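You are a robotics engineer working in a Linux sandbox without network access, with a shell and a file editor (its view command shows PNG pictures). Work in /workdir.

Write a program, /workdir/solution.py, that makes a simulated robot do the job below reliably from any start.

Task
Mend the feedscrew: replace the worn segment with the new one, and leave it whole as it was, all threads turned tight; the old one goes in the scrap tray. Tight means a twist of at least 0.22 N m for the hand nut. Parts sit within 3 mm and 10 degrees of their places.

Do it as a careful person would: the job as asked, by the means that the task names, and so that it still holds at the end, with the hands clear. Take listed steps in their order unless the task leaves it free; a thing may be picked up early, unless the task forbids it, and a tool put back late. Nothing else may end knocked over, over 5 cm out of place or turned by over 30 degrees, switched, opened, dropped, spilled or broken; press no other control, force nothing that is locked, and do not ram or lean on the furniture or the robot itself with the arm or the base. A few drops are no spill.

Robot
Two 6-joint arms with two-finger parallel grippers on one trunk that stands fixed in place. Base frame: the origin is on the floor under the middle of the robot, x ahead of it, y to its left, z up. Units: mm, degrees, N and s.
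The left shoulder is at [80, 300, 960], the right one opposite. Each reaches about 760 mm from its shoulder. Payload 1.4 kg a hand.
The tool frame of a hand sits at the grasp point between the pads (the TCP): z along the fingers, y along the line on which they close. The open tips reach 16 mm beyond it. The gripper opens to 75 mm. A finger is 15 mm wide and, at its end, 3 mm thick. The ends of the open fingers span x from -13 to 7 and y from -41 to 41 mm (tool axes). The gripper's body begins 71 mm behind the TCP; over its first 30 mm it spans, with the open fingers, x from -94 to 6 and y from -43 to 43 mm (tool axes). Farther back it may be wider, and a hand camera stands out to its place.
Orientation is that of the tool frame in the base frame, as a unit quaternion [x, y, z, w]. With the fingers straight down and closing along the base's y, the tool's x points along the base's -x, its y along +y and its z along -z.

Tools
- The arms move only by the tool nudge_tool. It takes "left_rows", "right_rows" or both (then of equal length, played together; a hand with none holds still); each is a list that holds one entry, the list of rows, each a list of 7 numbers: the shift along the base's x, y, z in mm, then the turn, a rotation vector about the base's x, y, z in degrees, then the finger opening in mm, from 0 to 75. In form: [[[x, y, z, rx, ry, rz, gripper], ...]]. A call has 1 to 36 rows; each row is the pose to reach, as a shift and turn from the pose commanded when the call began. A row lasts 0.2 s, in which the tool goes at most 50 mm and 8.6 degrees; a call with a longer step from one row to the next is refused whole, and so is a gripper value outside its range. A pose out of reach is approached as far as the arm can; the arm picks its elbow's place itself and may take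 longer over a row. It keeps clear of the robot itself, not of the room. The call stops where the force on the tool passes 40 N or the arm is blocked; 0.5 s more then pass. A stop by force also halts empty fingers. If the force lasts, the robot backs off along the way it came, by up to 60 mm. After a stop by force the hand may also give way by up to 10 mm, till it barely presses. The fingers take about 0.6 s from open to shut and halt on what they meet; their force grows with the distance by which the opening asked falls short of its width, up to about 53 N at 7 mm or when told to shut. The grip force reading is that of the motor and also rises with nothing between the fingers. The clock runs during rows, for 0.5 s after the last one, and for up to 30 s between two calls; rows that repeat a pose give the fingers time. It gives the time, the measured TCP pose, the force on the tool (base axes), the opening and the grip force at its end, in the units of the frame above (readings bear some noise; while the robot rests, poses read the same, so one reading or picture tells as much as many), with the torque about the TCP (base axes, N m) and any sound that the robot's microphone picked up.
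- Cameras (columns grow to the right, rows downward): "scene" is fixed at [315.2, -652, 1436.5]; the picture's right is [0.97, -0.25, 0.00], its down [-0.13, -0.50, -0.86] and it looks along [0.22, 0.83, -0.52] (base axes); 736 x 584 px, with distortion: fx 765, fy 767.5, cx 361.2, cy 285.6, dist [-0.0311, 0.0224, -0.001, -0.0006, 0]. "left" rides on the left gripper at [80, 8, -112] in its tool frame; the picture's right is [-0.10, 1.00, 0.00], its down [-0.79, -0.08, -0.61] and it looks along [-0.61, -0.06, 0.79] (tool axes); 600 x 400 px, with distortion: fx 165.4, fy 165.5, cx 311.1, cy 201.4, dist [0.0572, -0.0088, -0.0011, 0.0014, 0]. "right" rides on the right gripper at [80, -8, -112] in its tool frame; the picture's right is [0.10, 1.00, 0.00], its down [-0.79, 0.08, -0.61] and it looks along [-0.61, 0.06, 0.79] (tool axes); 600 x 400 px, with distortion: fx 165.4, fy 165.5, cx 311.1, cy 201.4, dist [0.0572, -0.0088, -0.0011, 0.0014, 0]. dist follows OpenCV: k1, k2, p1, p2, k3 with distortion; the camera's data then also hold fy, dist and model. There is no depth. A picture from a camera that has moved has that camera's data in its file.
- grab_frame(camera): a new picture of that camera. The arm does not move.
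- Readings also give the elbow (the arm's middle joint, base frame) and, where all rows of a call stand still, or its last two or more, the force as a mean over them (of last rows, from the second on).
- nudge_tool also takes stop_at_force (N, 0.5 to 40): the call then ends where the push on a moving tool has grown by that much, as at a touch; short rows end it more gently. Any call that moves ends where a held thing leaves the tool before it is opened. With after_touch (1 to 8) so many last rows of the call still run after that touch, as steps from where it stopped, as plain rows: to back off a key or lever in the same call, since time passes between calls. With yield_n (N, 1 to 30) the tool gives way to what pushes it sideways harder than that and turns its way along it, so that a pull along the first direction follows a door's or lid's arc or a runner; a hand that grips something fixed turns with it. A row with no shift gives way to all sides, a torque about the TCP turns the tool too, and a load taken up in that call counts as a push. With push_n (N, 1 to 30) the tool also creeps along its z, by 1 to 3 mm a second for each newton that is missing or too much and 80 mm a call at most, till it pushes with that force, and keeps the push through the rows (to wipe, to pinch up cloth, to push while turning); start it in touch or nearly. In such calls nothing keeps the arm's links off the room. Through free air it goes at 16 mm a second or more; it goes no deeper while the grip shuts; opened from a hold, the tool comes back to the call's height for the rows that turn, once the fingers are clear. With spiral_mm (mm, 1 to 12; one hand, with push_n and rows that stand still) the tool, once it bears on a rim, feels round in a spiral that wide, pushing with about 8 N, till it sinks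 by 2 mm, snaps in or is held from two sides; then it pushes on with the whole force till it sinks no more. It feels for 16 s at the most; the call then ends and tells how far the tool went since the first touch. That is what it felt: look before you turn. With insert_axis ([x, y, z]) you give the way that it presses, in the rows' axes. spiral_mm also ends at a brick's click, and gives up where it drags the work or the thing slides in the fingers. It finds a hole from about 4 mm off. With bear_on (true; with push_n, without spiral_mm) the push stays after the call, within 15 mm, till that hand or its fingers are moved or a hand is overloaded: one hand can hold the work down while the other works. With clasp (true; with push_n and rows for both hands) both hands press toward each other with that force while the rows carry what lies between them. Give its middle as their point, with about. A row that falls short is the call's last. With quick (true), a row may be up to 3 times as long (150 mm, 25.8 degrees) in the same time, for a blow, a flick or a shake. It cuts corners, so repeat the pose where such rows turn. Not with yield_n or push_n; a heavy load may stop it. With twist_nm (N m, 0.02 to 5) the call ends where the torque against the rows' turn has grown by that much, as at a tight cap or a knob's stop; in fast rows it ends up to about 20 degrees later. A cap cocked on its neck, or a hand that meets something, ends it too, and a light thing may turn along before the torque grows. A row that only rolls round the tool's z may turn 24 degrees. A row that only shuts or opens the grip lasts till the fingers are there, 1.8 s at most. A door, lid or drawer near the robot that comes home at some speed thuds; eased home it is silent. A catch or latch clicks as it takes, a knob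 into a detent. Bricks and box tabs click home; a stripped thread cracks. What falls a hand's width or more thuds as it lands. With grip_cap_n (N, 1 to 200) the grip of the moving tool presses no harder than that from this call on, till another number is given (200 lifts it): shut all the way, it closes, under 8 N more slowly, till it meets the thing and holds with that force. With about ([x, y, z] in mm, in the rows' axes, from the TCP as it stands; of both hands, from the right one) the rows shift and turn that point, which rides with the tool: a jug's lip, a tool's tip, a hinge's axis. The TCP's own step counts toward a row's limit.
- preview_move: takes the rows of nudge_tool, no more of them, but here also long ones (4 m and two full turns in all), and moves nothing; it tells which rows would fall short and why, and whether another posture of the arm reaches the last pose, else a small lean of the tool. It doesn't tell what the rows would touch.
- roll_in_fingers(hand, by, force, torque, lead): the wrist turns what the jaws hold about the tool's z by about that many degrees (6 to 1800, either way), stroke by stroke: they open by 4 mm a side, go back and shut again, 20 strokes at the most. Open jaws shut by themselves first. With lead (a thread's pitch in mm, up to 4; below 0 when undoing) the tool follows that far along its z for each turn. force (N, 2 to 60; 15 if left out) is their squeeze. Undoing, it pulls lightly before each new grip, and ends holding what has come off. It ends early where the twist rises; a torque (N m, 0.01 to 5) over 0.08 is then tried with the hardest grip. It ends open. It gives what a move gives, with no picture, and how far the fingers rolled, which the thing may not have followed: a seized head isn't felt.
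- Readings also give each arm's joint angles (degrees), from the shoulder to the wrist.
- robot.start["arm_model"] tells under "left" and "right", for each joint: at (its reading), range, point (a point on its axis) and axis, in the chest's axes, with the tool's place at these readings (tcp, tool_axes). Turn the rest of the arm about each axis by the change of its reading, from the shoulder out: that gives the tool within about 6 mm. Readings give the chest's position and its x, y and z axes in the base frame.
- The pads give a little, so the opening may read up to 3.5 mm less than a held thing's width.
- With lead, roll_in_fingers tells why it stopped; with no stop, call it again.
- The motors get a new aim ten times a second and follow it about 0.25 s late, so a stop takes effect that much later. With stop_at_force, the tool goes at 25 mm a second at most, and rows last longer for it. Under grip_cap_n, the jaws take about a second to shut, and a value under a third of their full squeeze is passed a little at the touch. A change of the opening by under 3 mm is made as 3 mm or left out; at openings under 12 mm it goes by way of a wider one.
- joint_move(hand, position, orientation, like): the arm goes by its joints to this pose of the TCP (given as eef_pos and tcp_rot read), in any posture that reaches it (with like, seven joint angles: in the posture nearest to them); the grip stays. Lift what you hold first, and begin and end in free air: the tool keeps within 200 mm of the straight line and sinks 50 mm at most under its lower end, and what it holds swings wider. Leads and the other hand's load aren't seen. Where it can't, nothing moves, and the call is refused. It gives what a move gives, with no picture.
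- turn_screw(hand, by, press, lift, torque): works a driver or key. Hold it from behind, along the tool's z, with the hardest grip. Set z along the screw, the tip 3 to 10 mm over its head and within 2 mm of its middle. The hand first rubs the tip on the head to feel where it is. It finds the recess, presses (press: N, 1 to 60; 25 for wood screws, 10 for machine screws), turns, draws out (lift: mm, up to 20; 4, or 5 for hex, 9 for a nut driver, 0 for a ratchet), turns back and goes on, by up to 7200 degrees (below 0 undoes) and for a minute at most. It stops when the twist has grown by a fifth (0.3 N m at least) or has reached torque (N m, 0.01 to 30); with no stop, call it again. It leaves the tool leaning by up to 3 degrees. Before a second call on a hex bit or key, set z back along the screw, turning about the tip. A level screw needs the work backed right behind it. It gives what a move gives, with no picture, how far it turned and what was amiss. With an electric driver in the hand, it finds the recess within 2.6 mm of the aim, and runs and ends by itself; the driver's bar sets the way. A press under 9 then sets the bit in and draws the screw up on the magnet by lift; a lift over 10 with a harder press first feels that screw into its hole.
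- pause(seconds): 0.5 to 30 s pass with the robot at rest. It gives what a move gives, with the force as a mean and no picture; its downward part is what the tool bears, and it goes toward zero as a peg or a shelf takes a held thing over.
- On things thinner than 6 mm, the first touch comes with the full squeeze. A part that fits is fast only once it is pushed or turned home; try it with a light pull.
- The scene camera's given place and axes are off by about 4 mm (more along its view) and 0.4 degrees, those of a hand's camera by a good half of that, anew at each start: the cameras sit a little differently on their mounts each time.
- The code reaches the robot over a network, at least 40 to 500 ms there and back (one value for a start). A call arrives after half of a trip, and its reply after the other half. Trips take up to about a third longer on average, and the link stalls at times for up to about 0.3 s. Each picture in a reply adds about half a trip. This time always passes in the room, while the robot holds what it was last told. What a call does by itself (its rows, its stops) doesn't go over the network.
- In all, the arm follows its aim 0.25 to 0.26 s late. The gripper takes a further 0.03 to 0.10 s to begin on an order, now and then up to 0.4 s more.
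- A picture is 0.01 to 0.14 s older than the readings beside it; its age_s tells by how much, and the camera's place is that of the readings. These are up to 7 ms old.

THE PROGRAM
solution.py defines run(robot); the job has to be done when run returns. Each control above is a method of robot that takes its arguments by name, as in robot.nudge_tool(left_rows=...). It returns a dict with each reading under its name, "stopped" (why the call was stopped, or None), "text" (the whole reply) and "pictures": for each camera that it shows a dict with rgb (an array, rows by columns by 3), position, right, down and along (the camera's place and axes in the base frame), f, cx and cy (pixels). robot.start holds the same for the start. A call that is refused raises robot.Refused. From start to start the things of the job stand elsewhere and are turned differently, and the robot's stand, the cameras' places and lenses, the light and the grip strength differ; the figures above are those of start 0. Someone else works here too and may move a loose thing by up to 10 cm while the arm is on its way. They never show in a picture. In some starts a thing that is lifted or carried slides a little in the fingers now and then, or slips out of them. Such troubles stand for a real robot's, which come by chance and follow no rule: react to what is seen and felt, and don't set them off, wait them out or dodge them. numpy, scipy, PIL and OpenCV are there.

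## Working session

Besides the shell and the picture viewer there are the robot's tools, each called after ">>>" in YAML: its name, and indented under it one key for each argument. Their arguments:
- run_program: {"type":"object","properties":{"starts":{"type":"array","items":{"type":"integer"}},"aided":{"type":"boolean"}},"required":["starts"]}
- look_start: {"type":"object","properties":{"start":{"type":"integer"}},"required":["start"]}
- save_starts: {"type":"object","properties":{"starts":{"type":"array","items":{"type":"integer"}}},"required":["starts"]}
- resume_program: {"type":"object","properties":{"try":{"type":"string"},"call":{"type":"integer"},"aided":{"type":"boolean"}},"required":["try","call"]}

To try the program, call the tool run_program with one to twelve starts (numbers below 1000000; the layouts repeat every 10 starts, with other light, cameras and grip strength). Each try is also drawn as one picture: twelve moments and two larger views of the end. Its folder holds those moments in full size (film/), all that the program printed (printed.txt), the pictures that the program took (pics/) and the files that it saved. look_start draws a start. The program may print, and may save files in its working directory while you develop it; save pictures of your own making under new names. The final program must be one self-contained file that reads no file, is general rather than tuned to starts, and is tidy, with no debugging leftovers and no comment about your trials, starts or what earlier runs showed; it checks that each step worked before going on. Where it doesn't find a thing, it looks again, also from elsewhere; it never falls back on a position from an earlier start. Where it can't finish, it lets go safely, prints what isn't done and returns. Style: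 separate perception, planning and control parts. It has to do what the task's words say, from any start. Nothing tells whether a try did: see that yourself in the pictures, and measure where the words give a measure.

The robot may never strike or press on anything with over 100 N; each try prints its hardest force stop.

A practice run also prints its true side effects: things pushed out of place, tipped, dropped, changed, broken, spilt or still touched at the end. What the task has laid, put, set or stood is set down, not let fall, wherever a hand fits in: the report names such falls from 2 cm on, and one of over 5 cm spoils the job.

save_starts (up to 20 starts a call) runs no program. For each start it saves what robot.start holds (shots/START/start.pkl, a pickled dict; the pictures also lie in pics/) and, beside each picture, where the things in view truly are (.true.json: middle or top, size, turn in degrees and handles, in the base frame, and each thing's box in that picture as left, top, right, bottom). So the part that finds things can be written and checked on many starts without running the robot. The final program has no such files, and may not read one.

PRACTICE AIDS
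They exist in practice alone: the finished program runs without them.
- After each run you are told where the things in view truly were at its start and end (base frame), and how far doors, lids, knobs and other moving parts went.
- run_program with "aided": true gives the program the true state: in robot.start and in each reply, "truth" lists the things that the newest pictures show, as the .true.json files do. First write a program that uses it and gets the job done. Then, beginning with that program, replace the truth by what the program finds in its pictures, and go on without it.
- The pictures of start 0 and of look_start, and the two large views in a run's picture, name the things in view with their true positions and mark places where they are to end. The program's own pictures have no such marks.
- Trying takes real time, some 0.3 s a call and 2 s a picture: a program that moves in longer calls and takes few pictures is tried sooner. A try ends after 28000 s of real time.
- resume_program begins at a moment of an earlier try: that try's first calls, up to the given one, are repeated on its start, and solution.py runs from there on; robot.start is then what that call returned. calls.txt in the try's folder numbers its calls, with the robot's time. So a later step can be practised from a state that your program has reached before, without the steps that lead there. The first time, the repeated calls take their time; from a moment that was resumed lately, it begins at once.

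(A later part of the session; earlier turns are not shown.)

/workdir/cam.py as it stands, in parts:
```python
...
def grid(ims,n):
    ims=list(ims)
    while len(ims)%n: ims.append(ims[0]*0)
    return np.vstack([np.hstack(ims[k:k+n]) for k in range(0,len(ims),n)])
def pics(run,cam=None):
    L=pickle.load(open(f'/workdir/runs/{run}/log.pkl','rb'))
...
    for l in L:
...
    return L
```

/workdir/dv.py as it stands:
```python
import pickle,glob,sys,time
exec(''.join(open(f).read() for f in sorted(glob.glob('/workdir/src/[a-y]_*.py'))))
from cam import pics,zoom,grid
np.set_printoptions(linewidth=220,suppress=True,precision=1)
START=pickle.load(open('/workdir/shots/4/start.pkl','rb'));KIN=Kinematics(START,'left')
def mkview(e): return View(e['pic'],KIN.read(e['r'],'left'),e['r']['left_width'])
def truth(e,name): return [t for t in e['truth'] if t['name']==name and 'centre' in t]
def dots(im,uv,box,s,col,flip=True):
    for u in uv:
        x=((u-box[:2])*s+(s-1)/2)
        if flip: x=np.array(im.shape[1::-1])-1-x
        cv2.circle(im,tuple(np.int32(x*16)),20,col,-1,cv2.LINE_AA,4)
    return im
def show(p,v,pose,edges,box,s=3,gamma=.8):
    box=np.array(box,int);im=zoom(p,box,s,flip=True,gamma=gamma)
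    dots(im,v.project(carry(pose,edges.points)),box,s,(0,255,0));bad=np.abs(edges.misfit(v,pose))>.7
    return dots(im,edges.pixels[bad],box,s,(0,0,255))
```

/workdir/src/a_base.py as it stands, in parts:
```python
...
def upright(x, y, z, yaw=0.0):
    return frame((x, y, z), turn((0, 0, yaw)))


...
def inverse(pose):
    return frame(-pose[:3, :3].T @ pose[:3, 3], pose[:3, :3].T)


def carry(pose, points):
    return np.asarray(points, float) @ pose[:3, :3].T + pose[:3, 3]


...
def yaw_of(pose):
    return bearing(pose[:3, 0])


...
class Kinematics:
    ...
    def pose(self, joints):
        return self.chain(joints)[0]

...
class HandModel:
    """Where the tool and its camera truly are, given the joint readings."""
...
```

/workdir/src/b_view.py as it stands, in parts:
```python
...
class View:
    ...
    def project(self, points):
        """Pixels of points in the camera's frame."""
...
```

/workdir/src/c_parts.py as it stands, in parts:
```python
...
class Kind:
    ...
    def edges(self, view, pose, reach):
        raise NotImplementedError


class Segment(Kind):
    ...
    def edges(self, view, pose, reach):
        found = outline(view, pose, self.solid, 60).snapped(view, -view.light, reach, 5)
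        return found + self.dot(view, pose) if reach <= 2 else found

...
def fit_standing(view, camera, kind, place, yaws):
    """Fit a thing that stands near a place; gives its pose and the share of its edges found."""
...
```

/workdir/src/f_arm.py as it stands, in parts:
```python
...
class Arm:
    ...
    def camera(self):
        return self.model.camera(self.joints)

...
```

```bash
                plan.mandrel, misfits = calibrate(arm.model, sightings, arm.camera @ inverse(sighting.camera))
                return misfits

        for position, azimuth, tilt in OVERVIEWS[::-1]:
            self.go(hand_pose(position, azimuth, tilt))
            sight()
        if plan.mandrel is None:
            raise Trouble("the feedscrew was not found")
        for swing, tilt, back, height in CALIBRATION_VIEWS:
            tool = stand_off(plan.mandrel, plan.outward(plan.mandrel) + swing, tilt, back, height)
            if plan.clear([tool], plan.posts(), least=20):
                self.go(tool)
                self.misfits = sight()
        cameras = [arm.model.camera(view.joints) for view in views]
        for view, camera in zip(views, cameras):
            plan.free_table.add(view, camera, arm.model.mount, plan.mandrel[:3, 3])
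        level = worn_level([s.view for s in sightings], [plan.mandrel @ s.camera for s in sightings], plan.mandrel)
        if level is None:
            raise Trouble("no worn segment was seen on the mandrel")

        def stacked(name, kind, seat):
            return Thing(name, kind, plan.mandrel @ frame(seat * UP), "stack", seat)

        def loose(name, kind, seat=0.0):
            for view, camera in zip(views, cameras):
                pose = find_standing(view, camera, arm.model.mount, kind, plan.mandrel[:3, 3], 380)
                if pose is not None and apart(pose, plan.mandrel) > 85:
                    return Thing(name, kind, pose, "table", seat)
            raise Trouble(f"the {name} was not found")

        seats = STACK_FOOT + SEGMENT_HEIGHT * np.arange(SEGMENTS)
        self.nut = stacked("hand nut", NUT, NUT_SEAT)
        self.above = [stacked("end collar", COLLAR, COLLAR_SEAT)]
        self.above += [stacked(f"segment {k + 1}", SEGMENT, seats[k]) for k in range(SEGMENTS - 1, level, -1)]
        self.worn = stacked("worn segment", WORN, seats[level])
        self.new = loose("new segment", SEGMENT, seats[level])
        self.tray = loose("scrap tray", TRAY)
        plan.things = [self.nut, *self.above, self.worn, self.new, self.tray]

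    def look_at_mandrel(self, azimuth, tilt):
        """Measure the mandrel afresh from close by; gives the view."""
        for _ in range(3):
            self.go(stand_off(self.plan.mandrel, azimuth, tilt))
            view = self.arm.view()
            pose = find_mandrel(view, self.arm.camera, self.plan.mandrel)
            if pose is None:
                raise Trouble("the mandrel was not found")
            moved, self.plan.mandrel = apart(pose, self.plan.mandrel), pose
            if moved < 12:
                return view
        raise Trouble("the mandrel does not stay in its place")

    def look_for(self, thing):
        """Update a thing's pose on the table from where the hand is; False if it does not show."""
        others = [other.pose for other in self.plan.things if other is not thing and other.where == "table"]
        pose = find_standing(self.arm.view(), self.arm.camera, self.arm.model.mount, thing.kind,
                             thing.pose[:3, 3], 140, others)
        if pose is not None:
            thing.pose, thing.where = pose, "table"
        return pose is not None

    def look_at_grip(self, view):
        """Update the pose of the held part in the hand if it has slid."""
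        seen, share = fit_held(view, self.arm.model.mount, self.held.kind, self.seen_grip)
        change = seen @ inverse(self.seen_grip)
        self.last_change = (change, share)
        if share > 0.45 and (np.linalg.norm(seen[:3, 3] - self.seen_grip[:3, 3]) > 1.5
                             or np.linalg.norm(turn_vector(change)) > 3):
            self.grip, self.seen_grip = change @ self.grip, seen

    # ---- picking and placing ----------------------------------------------------------

    def shut_on(self, thing):
        """Shut the fingers on a part; False, with the fingers open, if they do not hold it."""
        arm, kind = self.arm, thing.kind
        arm.fingers(0.0, kind.force)
        if not -9 < arm.width - kind.width < 3:
            arm.fingers(OPEN)
            return False
        self.grip = inverse(arm.tool) @ thing.pose
        self.grip[1, 3] -= carry(self.grip, 0.5 * kind.height * UP)[1]
        self.seen_grip, _ = fit_held(arm.view(), arm.model.mount, kind, self.grip)
        self.held, thing.where = thing, "hand"
        return True

    def let_go(self, where):
        thing = self.held
        pose = self.arm.tool @ self.grip
        self.arm.fingers(min(OPEN, thing.kind.width + (12 if where == "tray" else 22)))
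        thing.pose = upright(*pose[:2, 3], TABLE if where == "table" else pose[2, 3], yaw_of(pose))
        thing.where, self.held = where, None

    def pick_up(self, thing, choose_grasp):
        """Take a part from the table by the grasp that choose_grasp gives; False if it gives none."""
        arm = self.arm
        for _ in range(5):
            expected, grasp = thing.pose, choose_grasp()
            if grasp is None:
                return False
            arm.opening = OPEN
            self.go(raised(grasp_pose(thing.kind, expected, *grasp), HOVER))
            if not self.look_for(thing):
                raise Trouble(f"the {thing.name} was not found")
            if apart(thing.pose, expected) > 15 or (
                    thing.kind.keyed and abs(wrap(yaw_of(thing.pose) - yaw_of(expected))) > 12):
                continue
            tool = grasp_pose(thing.kind, thing.pose, *grasp)
            arm.line(raised(tool, 22))
            arm.settle(tool, speed=12)
            holds = self.shut_on(thing)
            arm.line(raised(arm.tool, HOVER))
            self.check_grip()
            if holds:
                return True
        raise Trouble(f"the {thing.name} could not be gripped")

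    def set_down(self, tool, where, hover=HOVER):
        """Lower the held part from above until it stands, let go and rise."""
        arm = self.arm
        self.go(raised(tool, hover))
        arm.line(raised(tool, 6))
        self.check_grip()
        arm.line(raised(tool, -1.5), speed=5, free=False)
        self.check_grip()
        self.let_go(where)
        arm.line(raised(arm.tool, hover))

    def park(self):
        grasp = self.plan.mounting_grasp(self.new, self.new.pose) if self.new.where == "table" else None
        keep_open = [] if grasp is None else [grasp_pose(SEGMENT, self.new.pose, *grasp)]
        self.set_down(self.plan.parking(self.held, self.grip, keep_open) @ inverse(self.grip), "table")

    def make_ready(self, thing):
        """Move and turn a part on the table until one grasp takes it onto the mandrel."""
        plan = self.plan
        for _ in range(4):
            if plan.mounting_grasp(thing, thing.pose) is not None:
                return
            self.pick_up(thing, lambda: plan.table_grasp(
                thing, np.clip(-0.5 * plan.swing_to_mount(thing, thing.pose), -50, 50)))
            held_azimuth = azimuth_of(thing.pose @ inverse(self.grip))
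            self.set_down(plan.staging(thing, self.grip, held_azimuth) @ inverse(self.grip), "table")
        raise Trouble(f"the {thing.name} could not be brought into position")

    def scrap(self):
        """Put the held part in the scrap tray."""
        for _ in range(3):
            expected = self.tray.pose
            self.go(raised(self.plan.into_tray(self.held, self.grip, self.tray), 40)
                    if False else self.tray_view())
            if not self.look_for(self.tray):
                raise Trouble("the scrap tray was not found")
            if apart(self.tray.pose, expected) < 30:
                break
        self.set_down(self.plan.into_tray(self.held, self.grip, self.tray), "tray", 40)

    def tray_view(self):
        tool = self.plan.into_tray(self.held, self.grip, self.tray)
        for back in (20, 40, 60, 0):
            view = frame(110 * UP - back * heading(azimuth_of(tool))) @ tool
            if self.plan.clear([view], self.plan.posts(), self.arm.width, (self.held.kind, self.grip)):
                return view
        return raised(tool, 40)

    # ---- on the mandrel ---------------------------------------------------------------

    def on_shaft(self, height, yaw):
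        """Pose of a part on the mandrel's axis."""
        return self.plan.mandrel @ upright(0, 0, height, yaw - yaw_of(self.plan.mandrel))

    def reach_round(self, tool):
        """From the stand-off, bring the open fingers round the stack."""
        self.arm.line(frame(-40 * heading(azimuth_of(tool))) @ tool)
        self.arm.settle(tool, speed=15)

    def back_off(self, distance=70):
        self.arm.line(frame(15 * UP - distance * heading(azimuth_of(self.arm.tool))) @ self.arm.tool, speed=25)

    def lift_off(self):
        """Draw the held part up and off the shaft."""
        arm = self.arm
        start = arm.tool
        rise = self.plan.mandrel[2, 3] + ENTRY + 3 - (start @ self.grip)[2, 3]
        for height in np.unique(np.minimum([8, 35, 70, rise], rise)):
            arm.line(raised(start, height), speed=12, free=False)
            self.check_grip()
            if start[2, 3] + height - arm.tool[2, 3] > 6:
                raise Trouble(f"the {self.held.name} sticks on the shaft")
        self.back_off()
        self.check_grip()

    def take_off(self, thing):
        azimuth, tilt = self.plan.stack_grasp(thing)
        for _ in range(3):
            self.arm.opening = OPEN
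            self.look_at_mandrel(azimuth, tilt)
            thing.pose = self.on_shaft(thing.seat, yaw_of(self.plan.mandrel))
            self.reach_round(grasp_pose(thing.kind, thing.pose, azimuth, tilt))
            if self.shut_on(thing):
                return self.lift_off()
            self.back_off()
        raise Trouble(f"the {thing.name} could not be gripped")

    def put_on(self, seat):
        """Thread the held part on the shaft and lower it to a height."""
        arm, plan, thing = self.arm, self.plan, self.held

        def yaw():
            free = plan.outward(plan.mandrel) - azimuth_of(inverse(self.grip))
            return yaw_of(plan.mandrel) if thing.kind.keyed else free

        def tool_at(height):
            return self.on_shaft(height, yaw()) @ inverse(self.grip)

        for attempt in range(4):
            tool = tool_at(ENTRY)
            self.look_at_grip(self.look_at_mandrel(azimuth_of(tool), tilt_of(tool)))
            arm.line(frame(-55 * heading(azimuth_of(tool))) @ tool_at(ENTRY + 3))
            arm.line(tool_at(ENTRY + 1))
            arm.settle(tool_at(STUD_TOP + 3), within=0.6, speed=10)
            stages = [h for h in (STUD_TOP - 7, STUD_TOP - 16, STUD_TOP - 26, STUD_TOP - 45, STUD_TOP - 70,
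                                  STUD_TOP - 95) if h > seat + 3] + [seat]
            for height in stages:
                arm.line(tool_at(height), speed=5 if height > STUD_TOP - 30 else 10, free=False)
                self.check_grip()
                self.lag = arm.tool[2, 3] - tool_at(height)[2, 3]
                if self.lag > 3.5:
                    break
            else:
                arm.line(tool_at(seat - 1.5), free=False, push=1.0)
                self.let_go("stack")
                return
            self.lift_off()
        raise Trouble(f"the {thing.name} does not go onto the shaft")

    def mount(self, thing, seat):
        while not self.pick_up(thing, lambda: self.plan.mounting_grasp(thing, thing.pose)):
            self.make_ready(thing)
        self.put_on(seat)
        self.back_off()

    # ---- the nut ----------------------------------------------------------------------

    def swing(self, height, first, last, tilt, speed=7.5, rise=0.0, **options):
        """Swing the hand round the nut's axis from one azimuth to another."""
        return self.arm.trace([grasp_pose(NUT, self.on_shaft(height + share * rise, 0),
                                          first + share * (last - first), tilt)
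                               for share in paced(abs(last - first) / speed)], **options)

    def unscrew(self):
        """Turn the nut until it lifts off the stud; it ends in the hand."""
        arm, nut = self.arm, self.nut
        azimuth, tilt = self.plan.stack_grasp(nut)
        self.look_at_mandrel(azimuth, tilt)
        low, high = self.plan.stroke(self.on_shaft(NUT_SEAT, 0), tilt)
        height, rise = NUT_SEAT, (high - low) / 360 * NUT_PITCH
        self.reach_round(grasp_pose(NUT, self.on_shaft(height, 0), azimuth, tilt))
        for stroke in range(int(2 * NUT_TRAVEL / rise)):
            arm.opening = 56.0
            self.swing(height, azimuth, low, tilt)
            arm.settle(grasp_pose(NUT, self.on_shaft(height, 0), low, tilt), within=1.5)
            arm.fingers(0.0, NUT.force)
            if abs(arm.width - NUT.width) > 4:
                raise Trouble("the fingers missed the nut")
            self.swing(height, low, high, tilt, rise=rise, free=False)
            azimuth, height = high, min(height + rise, NUT_SEAT + NUT_TRAVEL)
            if (stroke + 1) * rise > NUT_TRAVEL + 0.2:
                start = arm.tool
                arm.line(raised(start, 6), speed=4, free=False)
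                lifted = arm.tool[2, 3] - start[2, 3]
                arm.line(start, speed=4, free=False)
                if lifted > 3.5:
                    arm.fingers(56.0)
                    self.swing(height, high, (low + high) / 2, tilt)
                    self.back_off()
                    nut.seat = height
                    return
            arm.fingers(56.0)
        raise Trouble("the nut does not come loose")

    def tighten(self):
        pass

    # ---- the whole job ----------------------------------------------------------------

    def steps(self):
        """The job as a list of steps."""
        steps = [(self.make_ready, self.new), (self.unscrew,)]
        for thing in [self.nut, *self.above]:
            steps += [(self.take_off, thing), (self.park,)]
        steps += [(self.take_off, self.worn), (self.scrap,)]
        steps += [(self.mount, thing, thing.seat) for thing in [self.new, *self.above[::-1]]]
        return steps + [(self.mount, self.nut, NUT_SEAT + NUT_TRAVEL), (self.tighten,)]


def run(robot):
    job = Job(robot)
    job.clear_other_arm()
    job.survey()
    for step, *arguments in job.steps():
        step(*arguments)
E
cat > src/z_dev.py <<'E'


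# ---------------- DEV HARNESS ----------------
import pickle, base64, traceback, time as _time
np.set_printoptions(linewidth=200,suppress=True,precision=1)
LOG=[];STATES={};TRUTH={};DEPTH=[0];JOB=[None]
class Proxy:
    def __init__(s,robot): s.r=robot;s.start=robot.start;s.Refused=robot.Refused;s.n=0;s.t=0;s.note(robot.start)
    def note(s,r):
        s.t=r.get('time_s',s.t)
        if r.get('truth'): TRUTH['now']=[t for t in r['truth'] if 'centre' in t]
    def __getattr__(s,name):
        def call(**kw):
            r=getattr(s.r,name)(**kw);s.n+=1;s.note(r)
            e=dict(kind='move',n=s.n,name=name,kw=kw,r={k:v for k,v in r.items() if k!='pictures'},truth=r.get('truth'),tag=TRUTH.get('step'))
            j=JOB[0]
            if name=='grab_frame':
                p=dict(r['pictures'][kw['camera']]);p['rgb']=cv2.imencode('.png',p['rgb'])[1];e.update(kind='pic',cam=kw['camera'],pic=p)
            if j is not None:
                m=j.arm.model;e.update(model=(m.offsets,m.sag,m.shift,m.mount),held=j.held and j.held.name,grip=j.grip,mandrel=j.plan.mandrel,things=[(t.name,t.pose,t.where) for t in j.plan.things])
            LOG.append(e)
            extra=[l[:130] for l in r['text'].split('\n') if l and (not l.startswith(('left_','right_','time','chest','stopped: None','truth')))]
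            if name!='grab_frame' and (r['stopped'] or extra): say('  !',r['stopped'] and r['stopped'][:80],[x for x in extra if not x.startswith('stopped')])
            return r
        return call
def say(*a): print(f'{PX[0].n}@{PX[0].t:.0f}',*a)
PX=[None]
def true_of(name,near):
    name='segment' if 'segment' in name and 'worn' not in name else name
    c=[t for t in TRUTH.get('now',[]) if t['name']==name]
    return min(c,key=lambda t:np.linalg.norm(np.array(t['centre'])-near)) if c else None
def versus(name,pose,height):
    c=carry(pose,[0,0,height/2]);t=true_of(name,c)
    return '' if t is None else f"err {c-t['centre']} yaw {wrap(yaw_of(pose)+90-t['yaw']):.0f} tilt {t['tilt']}"
def hook(cls,name,after):
    f=getattr(cls,name)
    def g(self,*a,**k):
        r=f(self,*a,**k);after(self,r,*a);return r
    setattr(cls,name,g)
def chg(j):
    c,share=j.last_change;return f'{carry(c,j.grip[:3,3])-j.grip[:3,3]} {turn_vector(c)} sh {share:.2f}'
hook(Job,'survey',lambda j,r:say('survey',j.misfits,versus('mandrel',j.plan.mandrel,172),j.arm.model.offsets,'new',versus('segment',j.new.pose,28),'tray',versus('scrap tray',j.tray.pose,28)))
hook(Job,'look_at_mandrel',lambda j,r,*a:say(' mandrel',versus('mandrel',j.plan.mandrel,172)))
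hook(Job,'look_for',lambda j,r,t:say(' look',t.name,r,t.pose[:2,3],versus(t.name,t.pose,t.kind.height)))
hook(Job,'look_at_grip',lambda j,r,v:say(' grip change',chg(j),versus(j.held.name,j.arm.tool@j.grip,j.held.kind.height)))
hook(Job,'shut_on',lambda j,r,t:say(' shut',t.name,r,'w',j.arm.width,f'az {azimuth_of(j.arm.tool)-j.plan.outward(j.arm.tool):.0f}',r and f'seen {j.seen_grip[:3,3]-j.grip[:3,3]} {turn_vector(j.seen_grip@inverse(j.grip))}'))
hook(Job,'let_go',lambda j,r,w:say(' let go',w,j.arm.tool[:3,3]))
hook(Job,'put_on',lambda j,r,*a:say(' put on lag',round(j.lag,1)))
def snapshot(job,k):
    r=job.robot;job.robot=job.arm.robot=None;rep=job.arm.reply;job.arm.reply=None
    def plain(o):
        if isinstance(o,Kind): return ('K',type(o).__name__)
        return None
    import io
    b=io.BytesIO();p=pickle.Pickler(b)
    d=dict(job={k:v for k,v in vars(job).items() if k not in('arm','plan','held','nut','above','worn','new','tray')},arm={k:v for k,v in vars(job.arm).items() if k not in('kinematics','model')},
           model={k:v for k,v in vars(job.arm.model).items() if k!='kinematics'},kin=vars(job.arm.kinematics),table=np.packbits(job.plan.free_table.bare),mandrel=job.plan.mandrel,
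           things=[(t.name,type(t.kind).__name__,t.pose,t.where,t.seat) for t in job.plan.things],k=k)
    STATES[PX[0].n]=pickle.dumps(d);job.robot=job.arm.robot=r;job.arm.reply=rep
def restore(job,b):
    d=pickle.loads(b);r=job.robot;vars(job).update(d['job']);vars(job.arm).update(d['arm']);job.robot=job.arm.robot=r
    vars(job.arm.model).update(d['model']);vars(job.arm.kinematics).update(d['kin']);job.arm.take(r.start);job.plan.mandrel=d['mandrel']
    ft=job.plan.free_table;ft.bare=np.unpackbits(d['table'])[:ft.bare.size].reshape(ft.SHAPE)>0;ft.room=ft.CELL*cv2.distanceTransform(ft.bare.astype(np.uint8),cv2.DIST_L2,5)
    K={type(k).__name__:k for k in(SEGMENT,WORN,COLLAR,NUT,TRAY)};T=job.plan.things=[Thing(n,K[k],p,w,s) for n,k,p,w,s in d['things']]
    job.nut,*job.above,job.worn,job.new,job.tray=T;job.held=next((t for t in T if t.where=='hand'),None);return d['k']
def experiment(job): return False
#EXPERIMENT
def run(robot):
    PX[0]=robot=Proxy(robot);job=JOB[0]=Job(robot);t0=_time.process_time()
    try:
        first=0
        if RESUME: robot.n=RESUME[0];first=restore(job,base64.b64decode(RESUME[1]))
        else: job.clear_other_arm();job.survey()
        if experiment(job): return
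        for k,(step,*args) in enumerate(job.steps()):
            if k<first: continue
            if k>=STOP: break
            snapshot(job,k);TRUTH['step']=f"{step.__name__} {args[0].name if args else ''}";say(f'== {k}',TRUTH['step']);step(*args)
    except Exception: traceback.print_exc(limit=-3,file=__import__('sys').stdout)
    finally:
        pickle.dump(LOG,open('log.pkl','wb'));pickle.dump(STATES,open('states.pkl','wb'));say('end cpu',round(_time.process_time()-t0))
E
cat > build.py <<'E'
"""build.py [final] [resume=RUN:STEP] [stop=K] [exp=file]"""
import sys,glob,pickle,base64
a=dict(x.split('=') if '=' in x else (x,1) for x in sys.argv[1:])
s=''.join(open(f).read() for f in sorted(glob.glob('/workdir/src/[a-y]_*.py')))
if 'final' not in a:
    d=open('/workdir/src/z_dev.py').read();R=None
    if 'exp' in a: d=d.replace('#EXPERIMENT',open(a['exp']).read())
    if 'resume' in a:
        run,k=a['resume'].split(':');S=pickle.load(open(f'/workdir/runs/{run}/states.pkl','rb'))
        n=[n for n,b in S.items() if pickle.loads(b)['k']==int(k)][0];R=(n,base64.b64encode(S[n]).decode());print('resume at call',n)
    s+=d+f"\nRESUME={R!r}\nSTOP={a.get('stop',99)}\n"
compile(s,'solution.py','exec');open('/workdir/solution.py','w').write(s)
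E
python - <<'E'
s=open('/workdir/cam.py').read()
s=s.replace("""    return [l for l in L if l['kind']=='pic' and cam in(None,l['cam'])]""","""    L=[l for l in L if l['kind']=='pic' and cam in(None,l['cam'])]
    for l in L:
        if l['pic']['rgb'].ndim<3: l['pic']['rgb']=cv2.imdecode(l['pic']['rgb'],1)
    return L""")
open('/workdir/cam.py','w').write(s)
E
cat > t3.py <<'E'
from dv import *
# offline check of the planner on all layouts
LAY=[(530,226,-134,516,381,-58,606,-64),(517,212,-93,536,382,-64,621,6),(426,221,-58,331,330,175,508,-3),(482,56,-77,330,147,-33,538,-131),(517,151,-110,347,271,-40,567,-25),(493,38,-124,376,230,-62,556,-192),(498,225,-102,523,367,-76,508,44),(514,114,-38,340,171,-28,527,-98),(495,71,-120,435,284,-43,590,-153),(486,59,-53,384,207,-74,464,-129)]
for l in LAY:
    t0=time.time();P=Planner(HandModel(KIN));P.mandrel=upright(l[0],l[1],740,l[2]-90);o=P.outward(P.mandrel)
    new=Thing('new',SEGMENT,upright(l[3],l[4],740,l[5]-90),'table',56.3);tray=Thing('tray',TRAY,upright(l[6],l[7],740),'table');P.things=[new,tray]
    nut=Thing('nut',NUT,None,'stack',NUT_SEAT);worn=Thing('worn',WORN,None,'stack',56.3)
    g=P.stack_grasp(nut);st=P.stroke(P.mandrel@frame(NUT_SEAT*UP),g[1]);gw=P.stack_grasp(worn);wp=P.mandrel@frame(56.3*UP);grip=inverse(grasp_pose(WORN,wp,*gw))@wp
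    try: T=P.into_tray(worn,grip,tray);tt=(round(tilt_of(T)),round(apart(T@grip,tray.pose)))
    except Trouble as x: tt=x
    mg=P.mounting_grasp(new,new.pose)
    print('nut',np.array(g)-[o,0],np.array(st)-o,'worn',np.array(gw)-[o,0],'tray',tt,'new',mg and np.array(mg)-[P.outward(new.pose),0],round(P.swing_to_mount(new,new.pose)),[int(P.clear([stand_off(P.mandrel,o+s,t,b,h)],P.posts(),least=20)) for s,t,b,h in CALIBRATION_VIEWS],f'{time.time()-t0:.1f}s')
print([P.reach(hand_pose(*v)) for v in OVERVIEWS])
E
python t3.py
```

```text
nut [ 0. 35.] [-60.  60.] worn [ 0.  46.7] tray (47, 0) new [40.  46.7] -57 [1, 1, 1, 1, 1, 1, 1] 0.1s
nut [ 0. 35.] [-60.  60.] worn [ 0.  46.7] tray (47, 0) new [ 5.  46.7] -8 [1, 1, 1, 1, 1, 1, 1] 0.1s
nut [ 0. 35.] [-60.  60.] worn [ 0.  46.7] tray (47, 0) new None 146 [1, 1, 1, 1, 1, 1, 1] 0.1s
nut [ 0. 35.] [-60.  60.] worn [ 0.  46.7] tray (47, 0) new [30.  46.7] -44 [1, 1, 1, 1, 1, 1, 1] 0.1s
nut [ 0. 35.] [-60.  60.] worn [ 0.  46.7] tray (47, 0) new [40.  46.7] -58 [1, 1, 1, 1, 1, 1, 1] 0.1s
nut [ 0. 35.] [-60.  60.] worn [ 0.  46.7] tray (47, 16) new [30.  46.7] -43 [1, 1, 1, 1, 1, 1, 1] 0.4s
nut [ 0. 35.] [-60.  60.] worn [ 0.  46.7] tray (47, 0) new [ 5.  46.7] -8 [1, 1, 1, 1, 1, 1, 1] 0.1s
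nut [ 0. 35.] [-60.  60.] worn [ 0.  46.7] tray (47, 0) new [10.  46.7] -12 [1, 1, 1, 1, 1, 1, 1] 0.1s
nut [ 0. 35.] [-60.  60.] worn [ 0.  46.7] tray (47, 16) new [35.  46.7] -52 [1, 1, 1, 1, 1, 1, 1] 0.3s
nut [ 0. 35.] [-60.  60.] worn [ 0.  46.7] tray (47, 0) new [-25.   46.7] 34 [1, 1, 1, 1, 1, 1, 1] 0.1s
[array([ 10.5,  -9.2, 101.8,  65.4,  90.2,   0.5]), array([36.2,  1. , 92.4, 64.6, 90.1,  0.2]), array([-22.9, -12.3, 104.3,  66. ,  88.9,  -2.7])]
```

```bash
cd /workdir
python build.py
```

```text
(no output)
```

>>> run_program:
  starts: [21]
  aided: true

```text
start 21: the program ran to its end; ended at 33 s after 23 calls; force stops 0; side effects: none; picture: runs/009_start21/film.png
truly, at the start (base frame, mm): mandrel middle [517.0, 212.0, 826.0], turned -93.0 degrees; segment middle [517.0, 212.0, 782.0], turned -93.0 degrees; segment middle [536.0, 382.0, 754.0], turned -64.0 degrees; segment middle [517.0, 212.0, 839.0], turned -93.0 degrees; segment middle [517.0, 212.0, 867.0], turned -93.0 degrees; end collar middle [517.0, 212.0, 889.0], turned -93.0 degrees; hand nut middle [517.0, 212.0, 909.0], turned -93.0 degrees; worn segment middle [517.0, 212.0, 810.0], turned -93.0 degrees; scrap tray top [621.0, 6.0, 744.0], turned -83.0 degrees; lab beaker middle [550.0, -460.0, 917.0], turned -90.0 degrees; green plug middle [707.0, 435.0, 747.0], turned -180.0 degrees; scrap tray middle [621.0, 6.0, 754.0], turned -83.0 degrees; top left counter drawer middle [622.0, -520.0, 744.0], slid to 0.0 (shut 0.0, open 445.0); yellow plug middle [749.0, 427.0, 747.0], turned 0.0 degrees; lab bottle middle [720.0, -350.0, 938.0], turned -90.0 degrees; cap middle [720.0, -350.0, 999.0], turned -90.0 degrees
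truly, at the end (base frame, mm): mandrel middle [517.0, 212.0, 826.0], turned -93.0 degrees; segment middle [517.0, 212.0, 782.0], turned -93.0 degrees; segment middle [536.0, 382.0, 754.0], turned -64.0 degrees; segment middle [517.0, 212.0, 839.0], turned -93.0 degrees; segment middle [517.0, 212.0, 867.0], turned -93.0 degrees; end collar middle [517.0, 212.0, 889.0], turned -93.0 degrees; hand nut middle [517.0, 212.0, 909.0], turned -93.0 degrees; worn segment middle [517.0, 212.0, 810.0], turned -93.0 degrees; scrap tray top [621.0, 6.0, 744.0], turned -83.0 degrees; scrap tray middle [621.0, 6.0, 754.0], turned -83.0 degrees; lab beaker middle [550.0, -460.0, 917.0], turned -90.0 degrees; leaflet middle [867.0, 148.0, 873.0], turned -90.0 degrees; green plug middle [707.0, 435.0, 747.0], turned -180.0 degrees; yellow plug middle [749.0, 427.0, 747.0], turned 0.0 degrees
truly, parts that move: top left counter drawer slides from 0 (shut) to 445 (open) mm: 0 at the start, 0 to 0 on the way, 0 at the end
1@2   ! None ["right joints allow a turn about the tool's z of: [120.0, -120.0]"]
2@4   ! None ["right joints allow a turn about the tool's z of: [120.0, -80.0]"]
3@6   ! None ["left joints allow a turn about the tool's z of: [120.0, -120.0]"]
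4@8   ! None ["left joints allow a turn about the tool's z of: [120.0, -130.0]"]
6@11   ! None ["left joints allow a turn about the tool's z of: [120.0, -120.0]"]
8@13   ! None ["left joints allow a turn about the tool's z of: [120.0, -120.0]"]
10@16   ! None ["left joints allow a turn about the tool's z of: [120.0, -120.0]"]
12@19   ! None ["left joints allow a turn about the tool's z of: [50.0, -180.0]"]
14@22   ! None ["left joints allow a turn about the tool's z of: [80.0, -160.0]"]
16@25   ! None ["left joints allow a turn about the tool's z of: [120.0, -120.0]"]
18@27   ! None ["left joints allow a turn about the tool's z of: [120.0, -120.0]"]
20@30   ! None ["left joints allow a turn about the tool's z of: [160.0, -80.0]"]
22@33   ! None ["left joints allow a turn about the tool's z of: [190.0, -50.0]"]
Traceback (most recent call last):
  File "solution.py", line 1608, in g
    r=f(self,*a,**k);after(self,r,*a);return r
  File "solution.py", line 1306, in survey
    self.tray = loose("scrap tray", TRAY)
                ~~~~~^^^^^^^^^^^^^^^^^^^^
  File "solution.py", line 1298, in loose
    raise Trouble(f"the {name} was not found")
<run_path>.Trouble: the scrap tray was not found
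23@33 end cpu 8
```

```bash
cd /workdir && wc -l src/* && sed -i "s/not l.startswith(('left_','right_','time','chest','stopped: None','truth'))/not l.startswith(('left_','right_','time','chest','stopped: None','truth','left joints allow','right joints allow'))/" src/z_dev.py && cat >> dv.py <<'E'
def model_of(e):
    m=HandModel(KIN);m.offsets,m.sag,m.shift,m.mount=e['model'];return m
E
cat > t2.py <<'E'
from dv import *
P=pics('009_start21');m=model_of(P[-1]);ims=[]
for e in P[1:9]:
    v=mkview(e);c=m.camera(v.joints);t=upright(621,6,740,-83)
    ed=TRAY.edges(v,inverse(c)@t,4);pose,sh=fit_standing(v,c,TRAY,t[:3,3]+5,TRAY.first_yaws)
    print(len(ed),sh,pose is not None and (pose[:3,3],yaw_of(pose)))
    u=v.project(carry(inverse(c)@t,[0,0,14])).astype(int)
    ims.append(show(e['pic'],v,inverse(c)@t,ed,np.r_[u-[55,40],u+[55,40]],4))
cv2.imwrite('v/a.png',grid(ims,4))
E
python t2.py
```

```text
  221 src/a_base.py
  157 src/b_view.py
  200 src/c_parts.py
  212 src/d_mandrel.py
  276 src/e_plan.py
  138 src/f_arm.py
  366 src/g_job.py
   81 src/z_dev.py
 1651 totalTraceback (most recent call last):
  File "/workdir/t2.py", line 4, in <module>
    v=mkview(e);c=m.camera(v.joints);t=upright(621,6,740,-83)
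  File "/workdir/dv.py", line 6, in mkview
    def mkview(e): return View(e['pic'],KIN.read(e['r'],'left'),e['r']['left_width'])
                                        ~~~~~~~~^^^^^^^^^^^^^^^
  File "<string>", line 187, in read
KeyError: 'left_joint angles'
```

View /workdir/v/a.png

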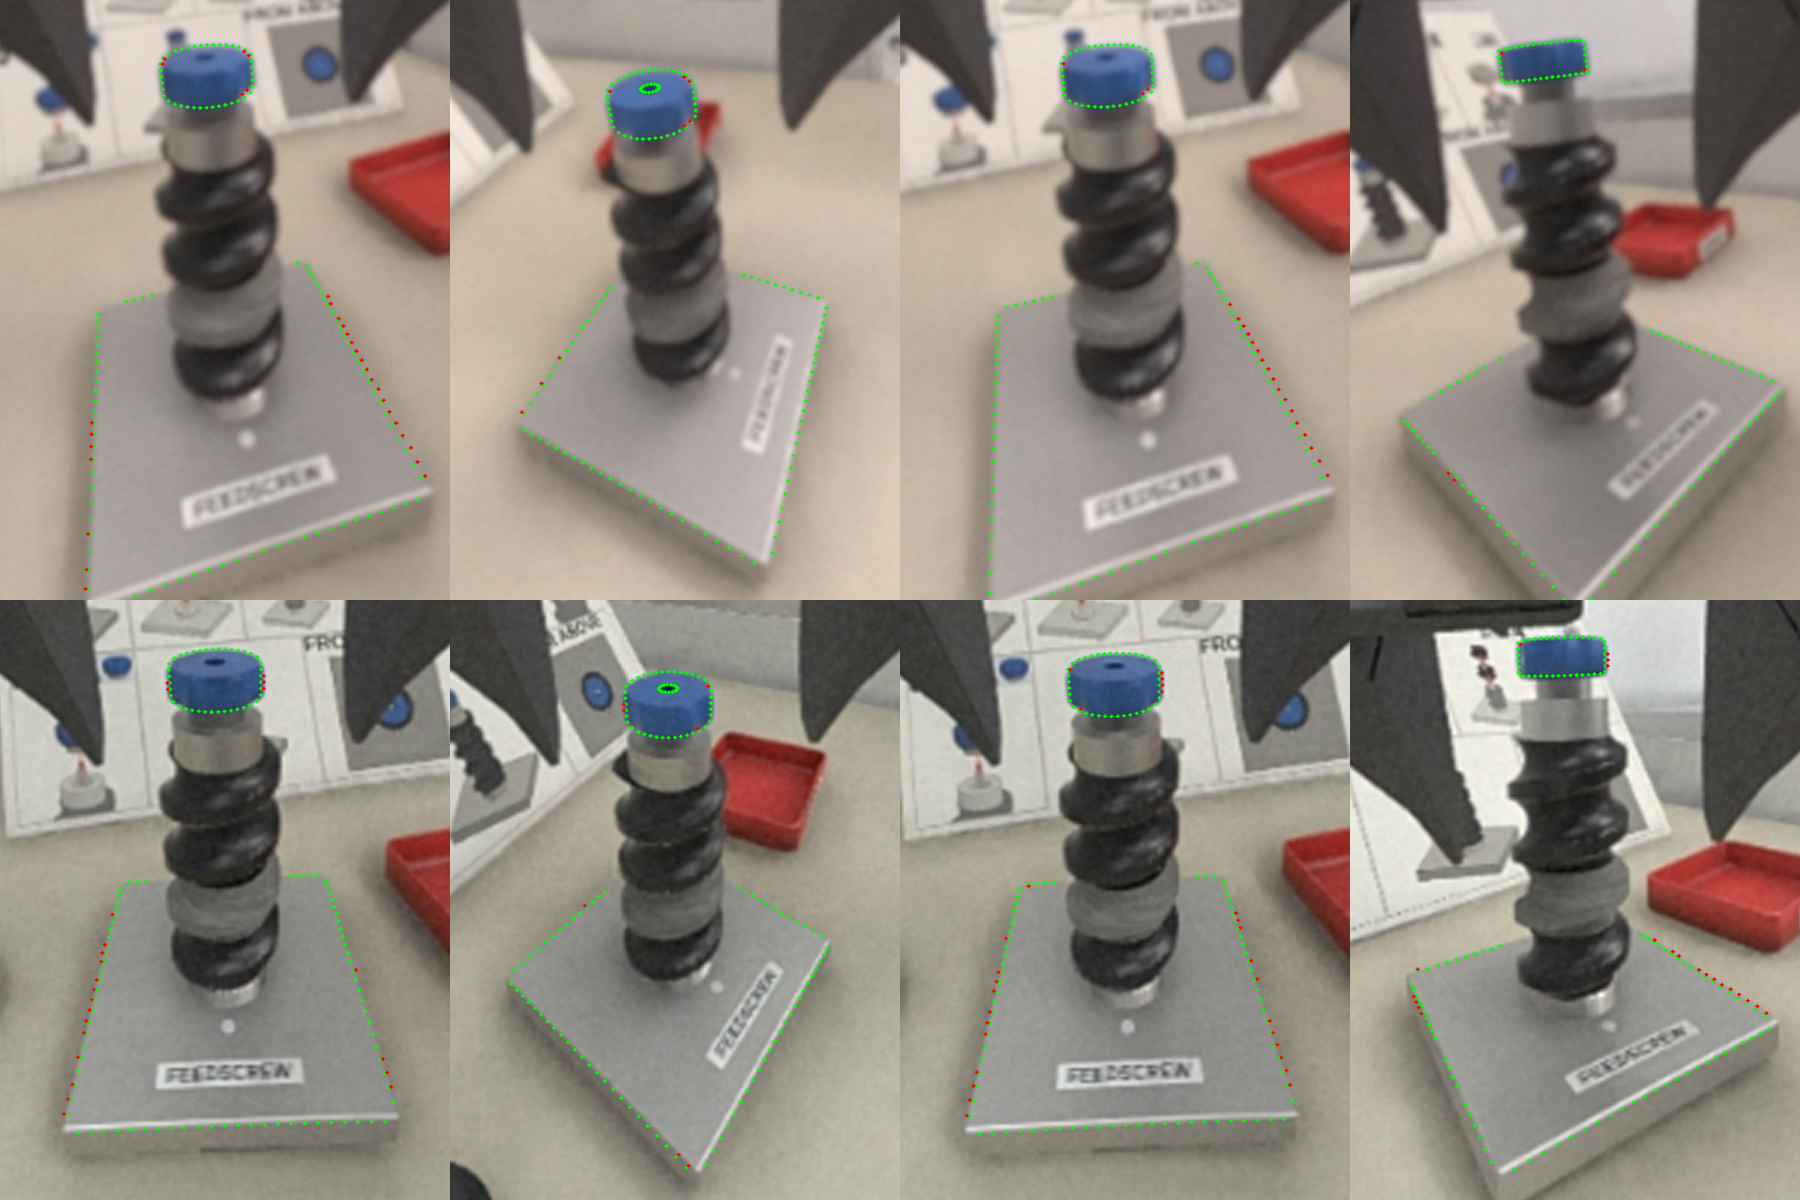

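```bash
cd /workdir; ls; wc -l src/*
```

```text
an1.py
an2.py
ba.py
ba2.py
ba3.py
build.py
cam.py
crop.py
devlib.py
dv.py
e1.py
e2.py
e3.py
e4.py
e5.py
e6.py
e7.py
fing.pkl
fing.py
fing2.pkl
fing2.py
fits.pkl
fitv.py
geo.py
kin.py
models.pkl
pics
reach.py
runs
shots
solution.py
src
start0
sub.py
t1.py
t2.py
t3.py
v
  221 src/a_base.py
  157 src/b_view.py
  200 src/c_parts.py
  212 src/d_mandrel.py
  276 src/e_plan.py
  138 src/f_arm.py
  366 src/g_job.py
   81 src/z_dev.py
 1651 total
```

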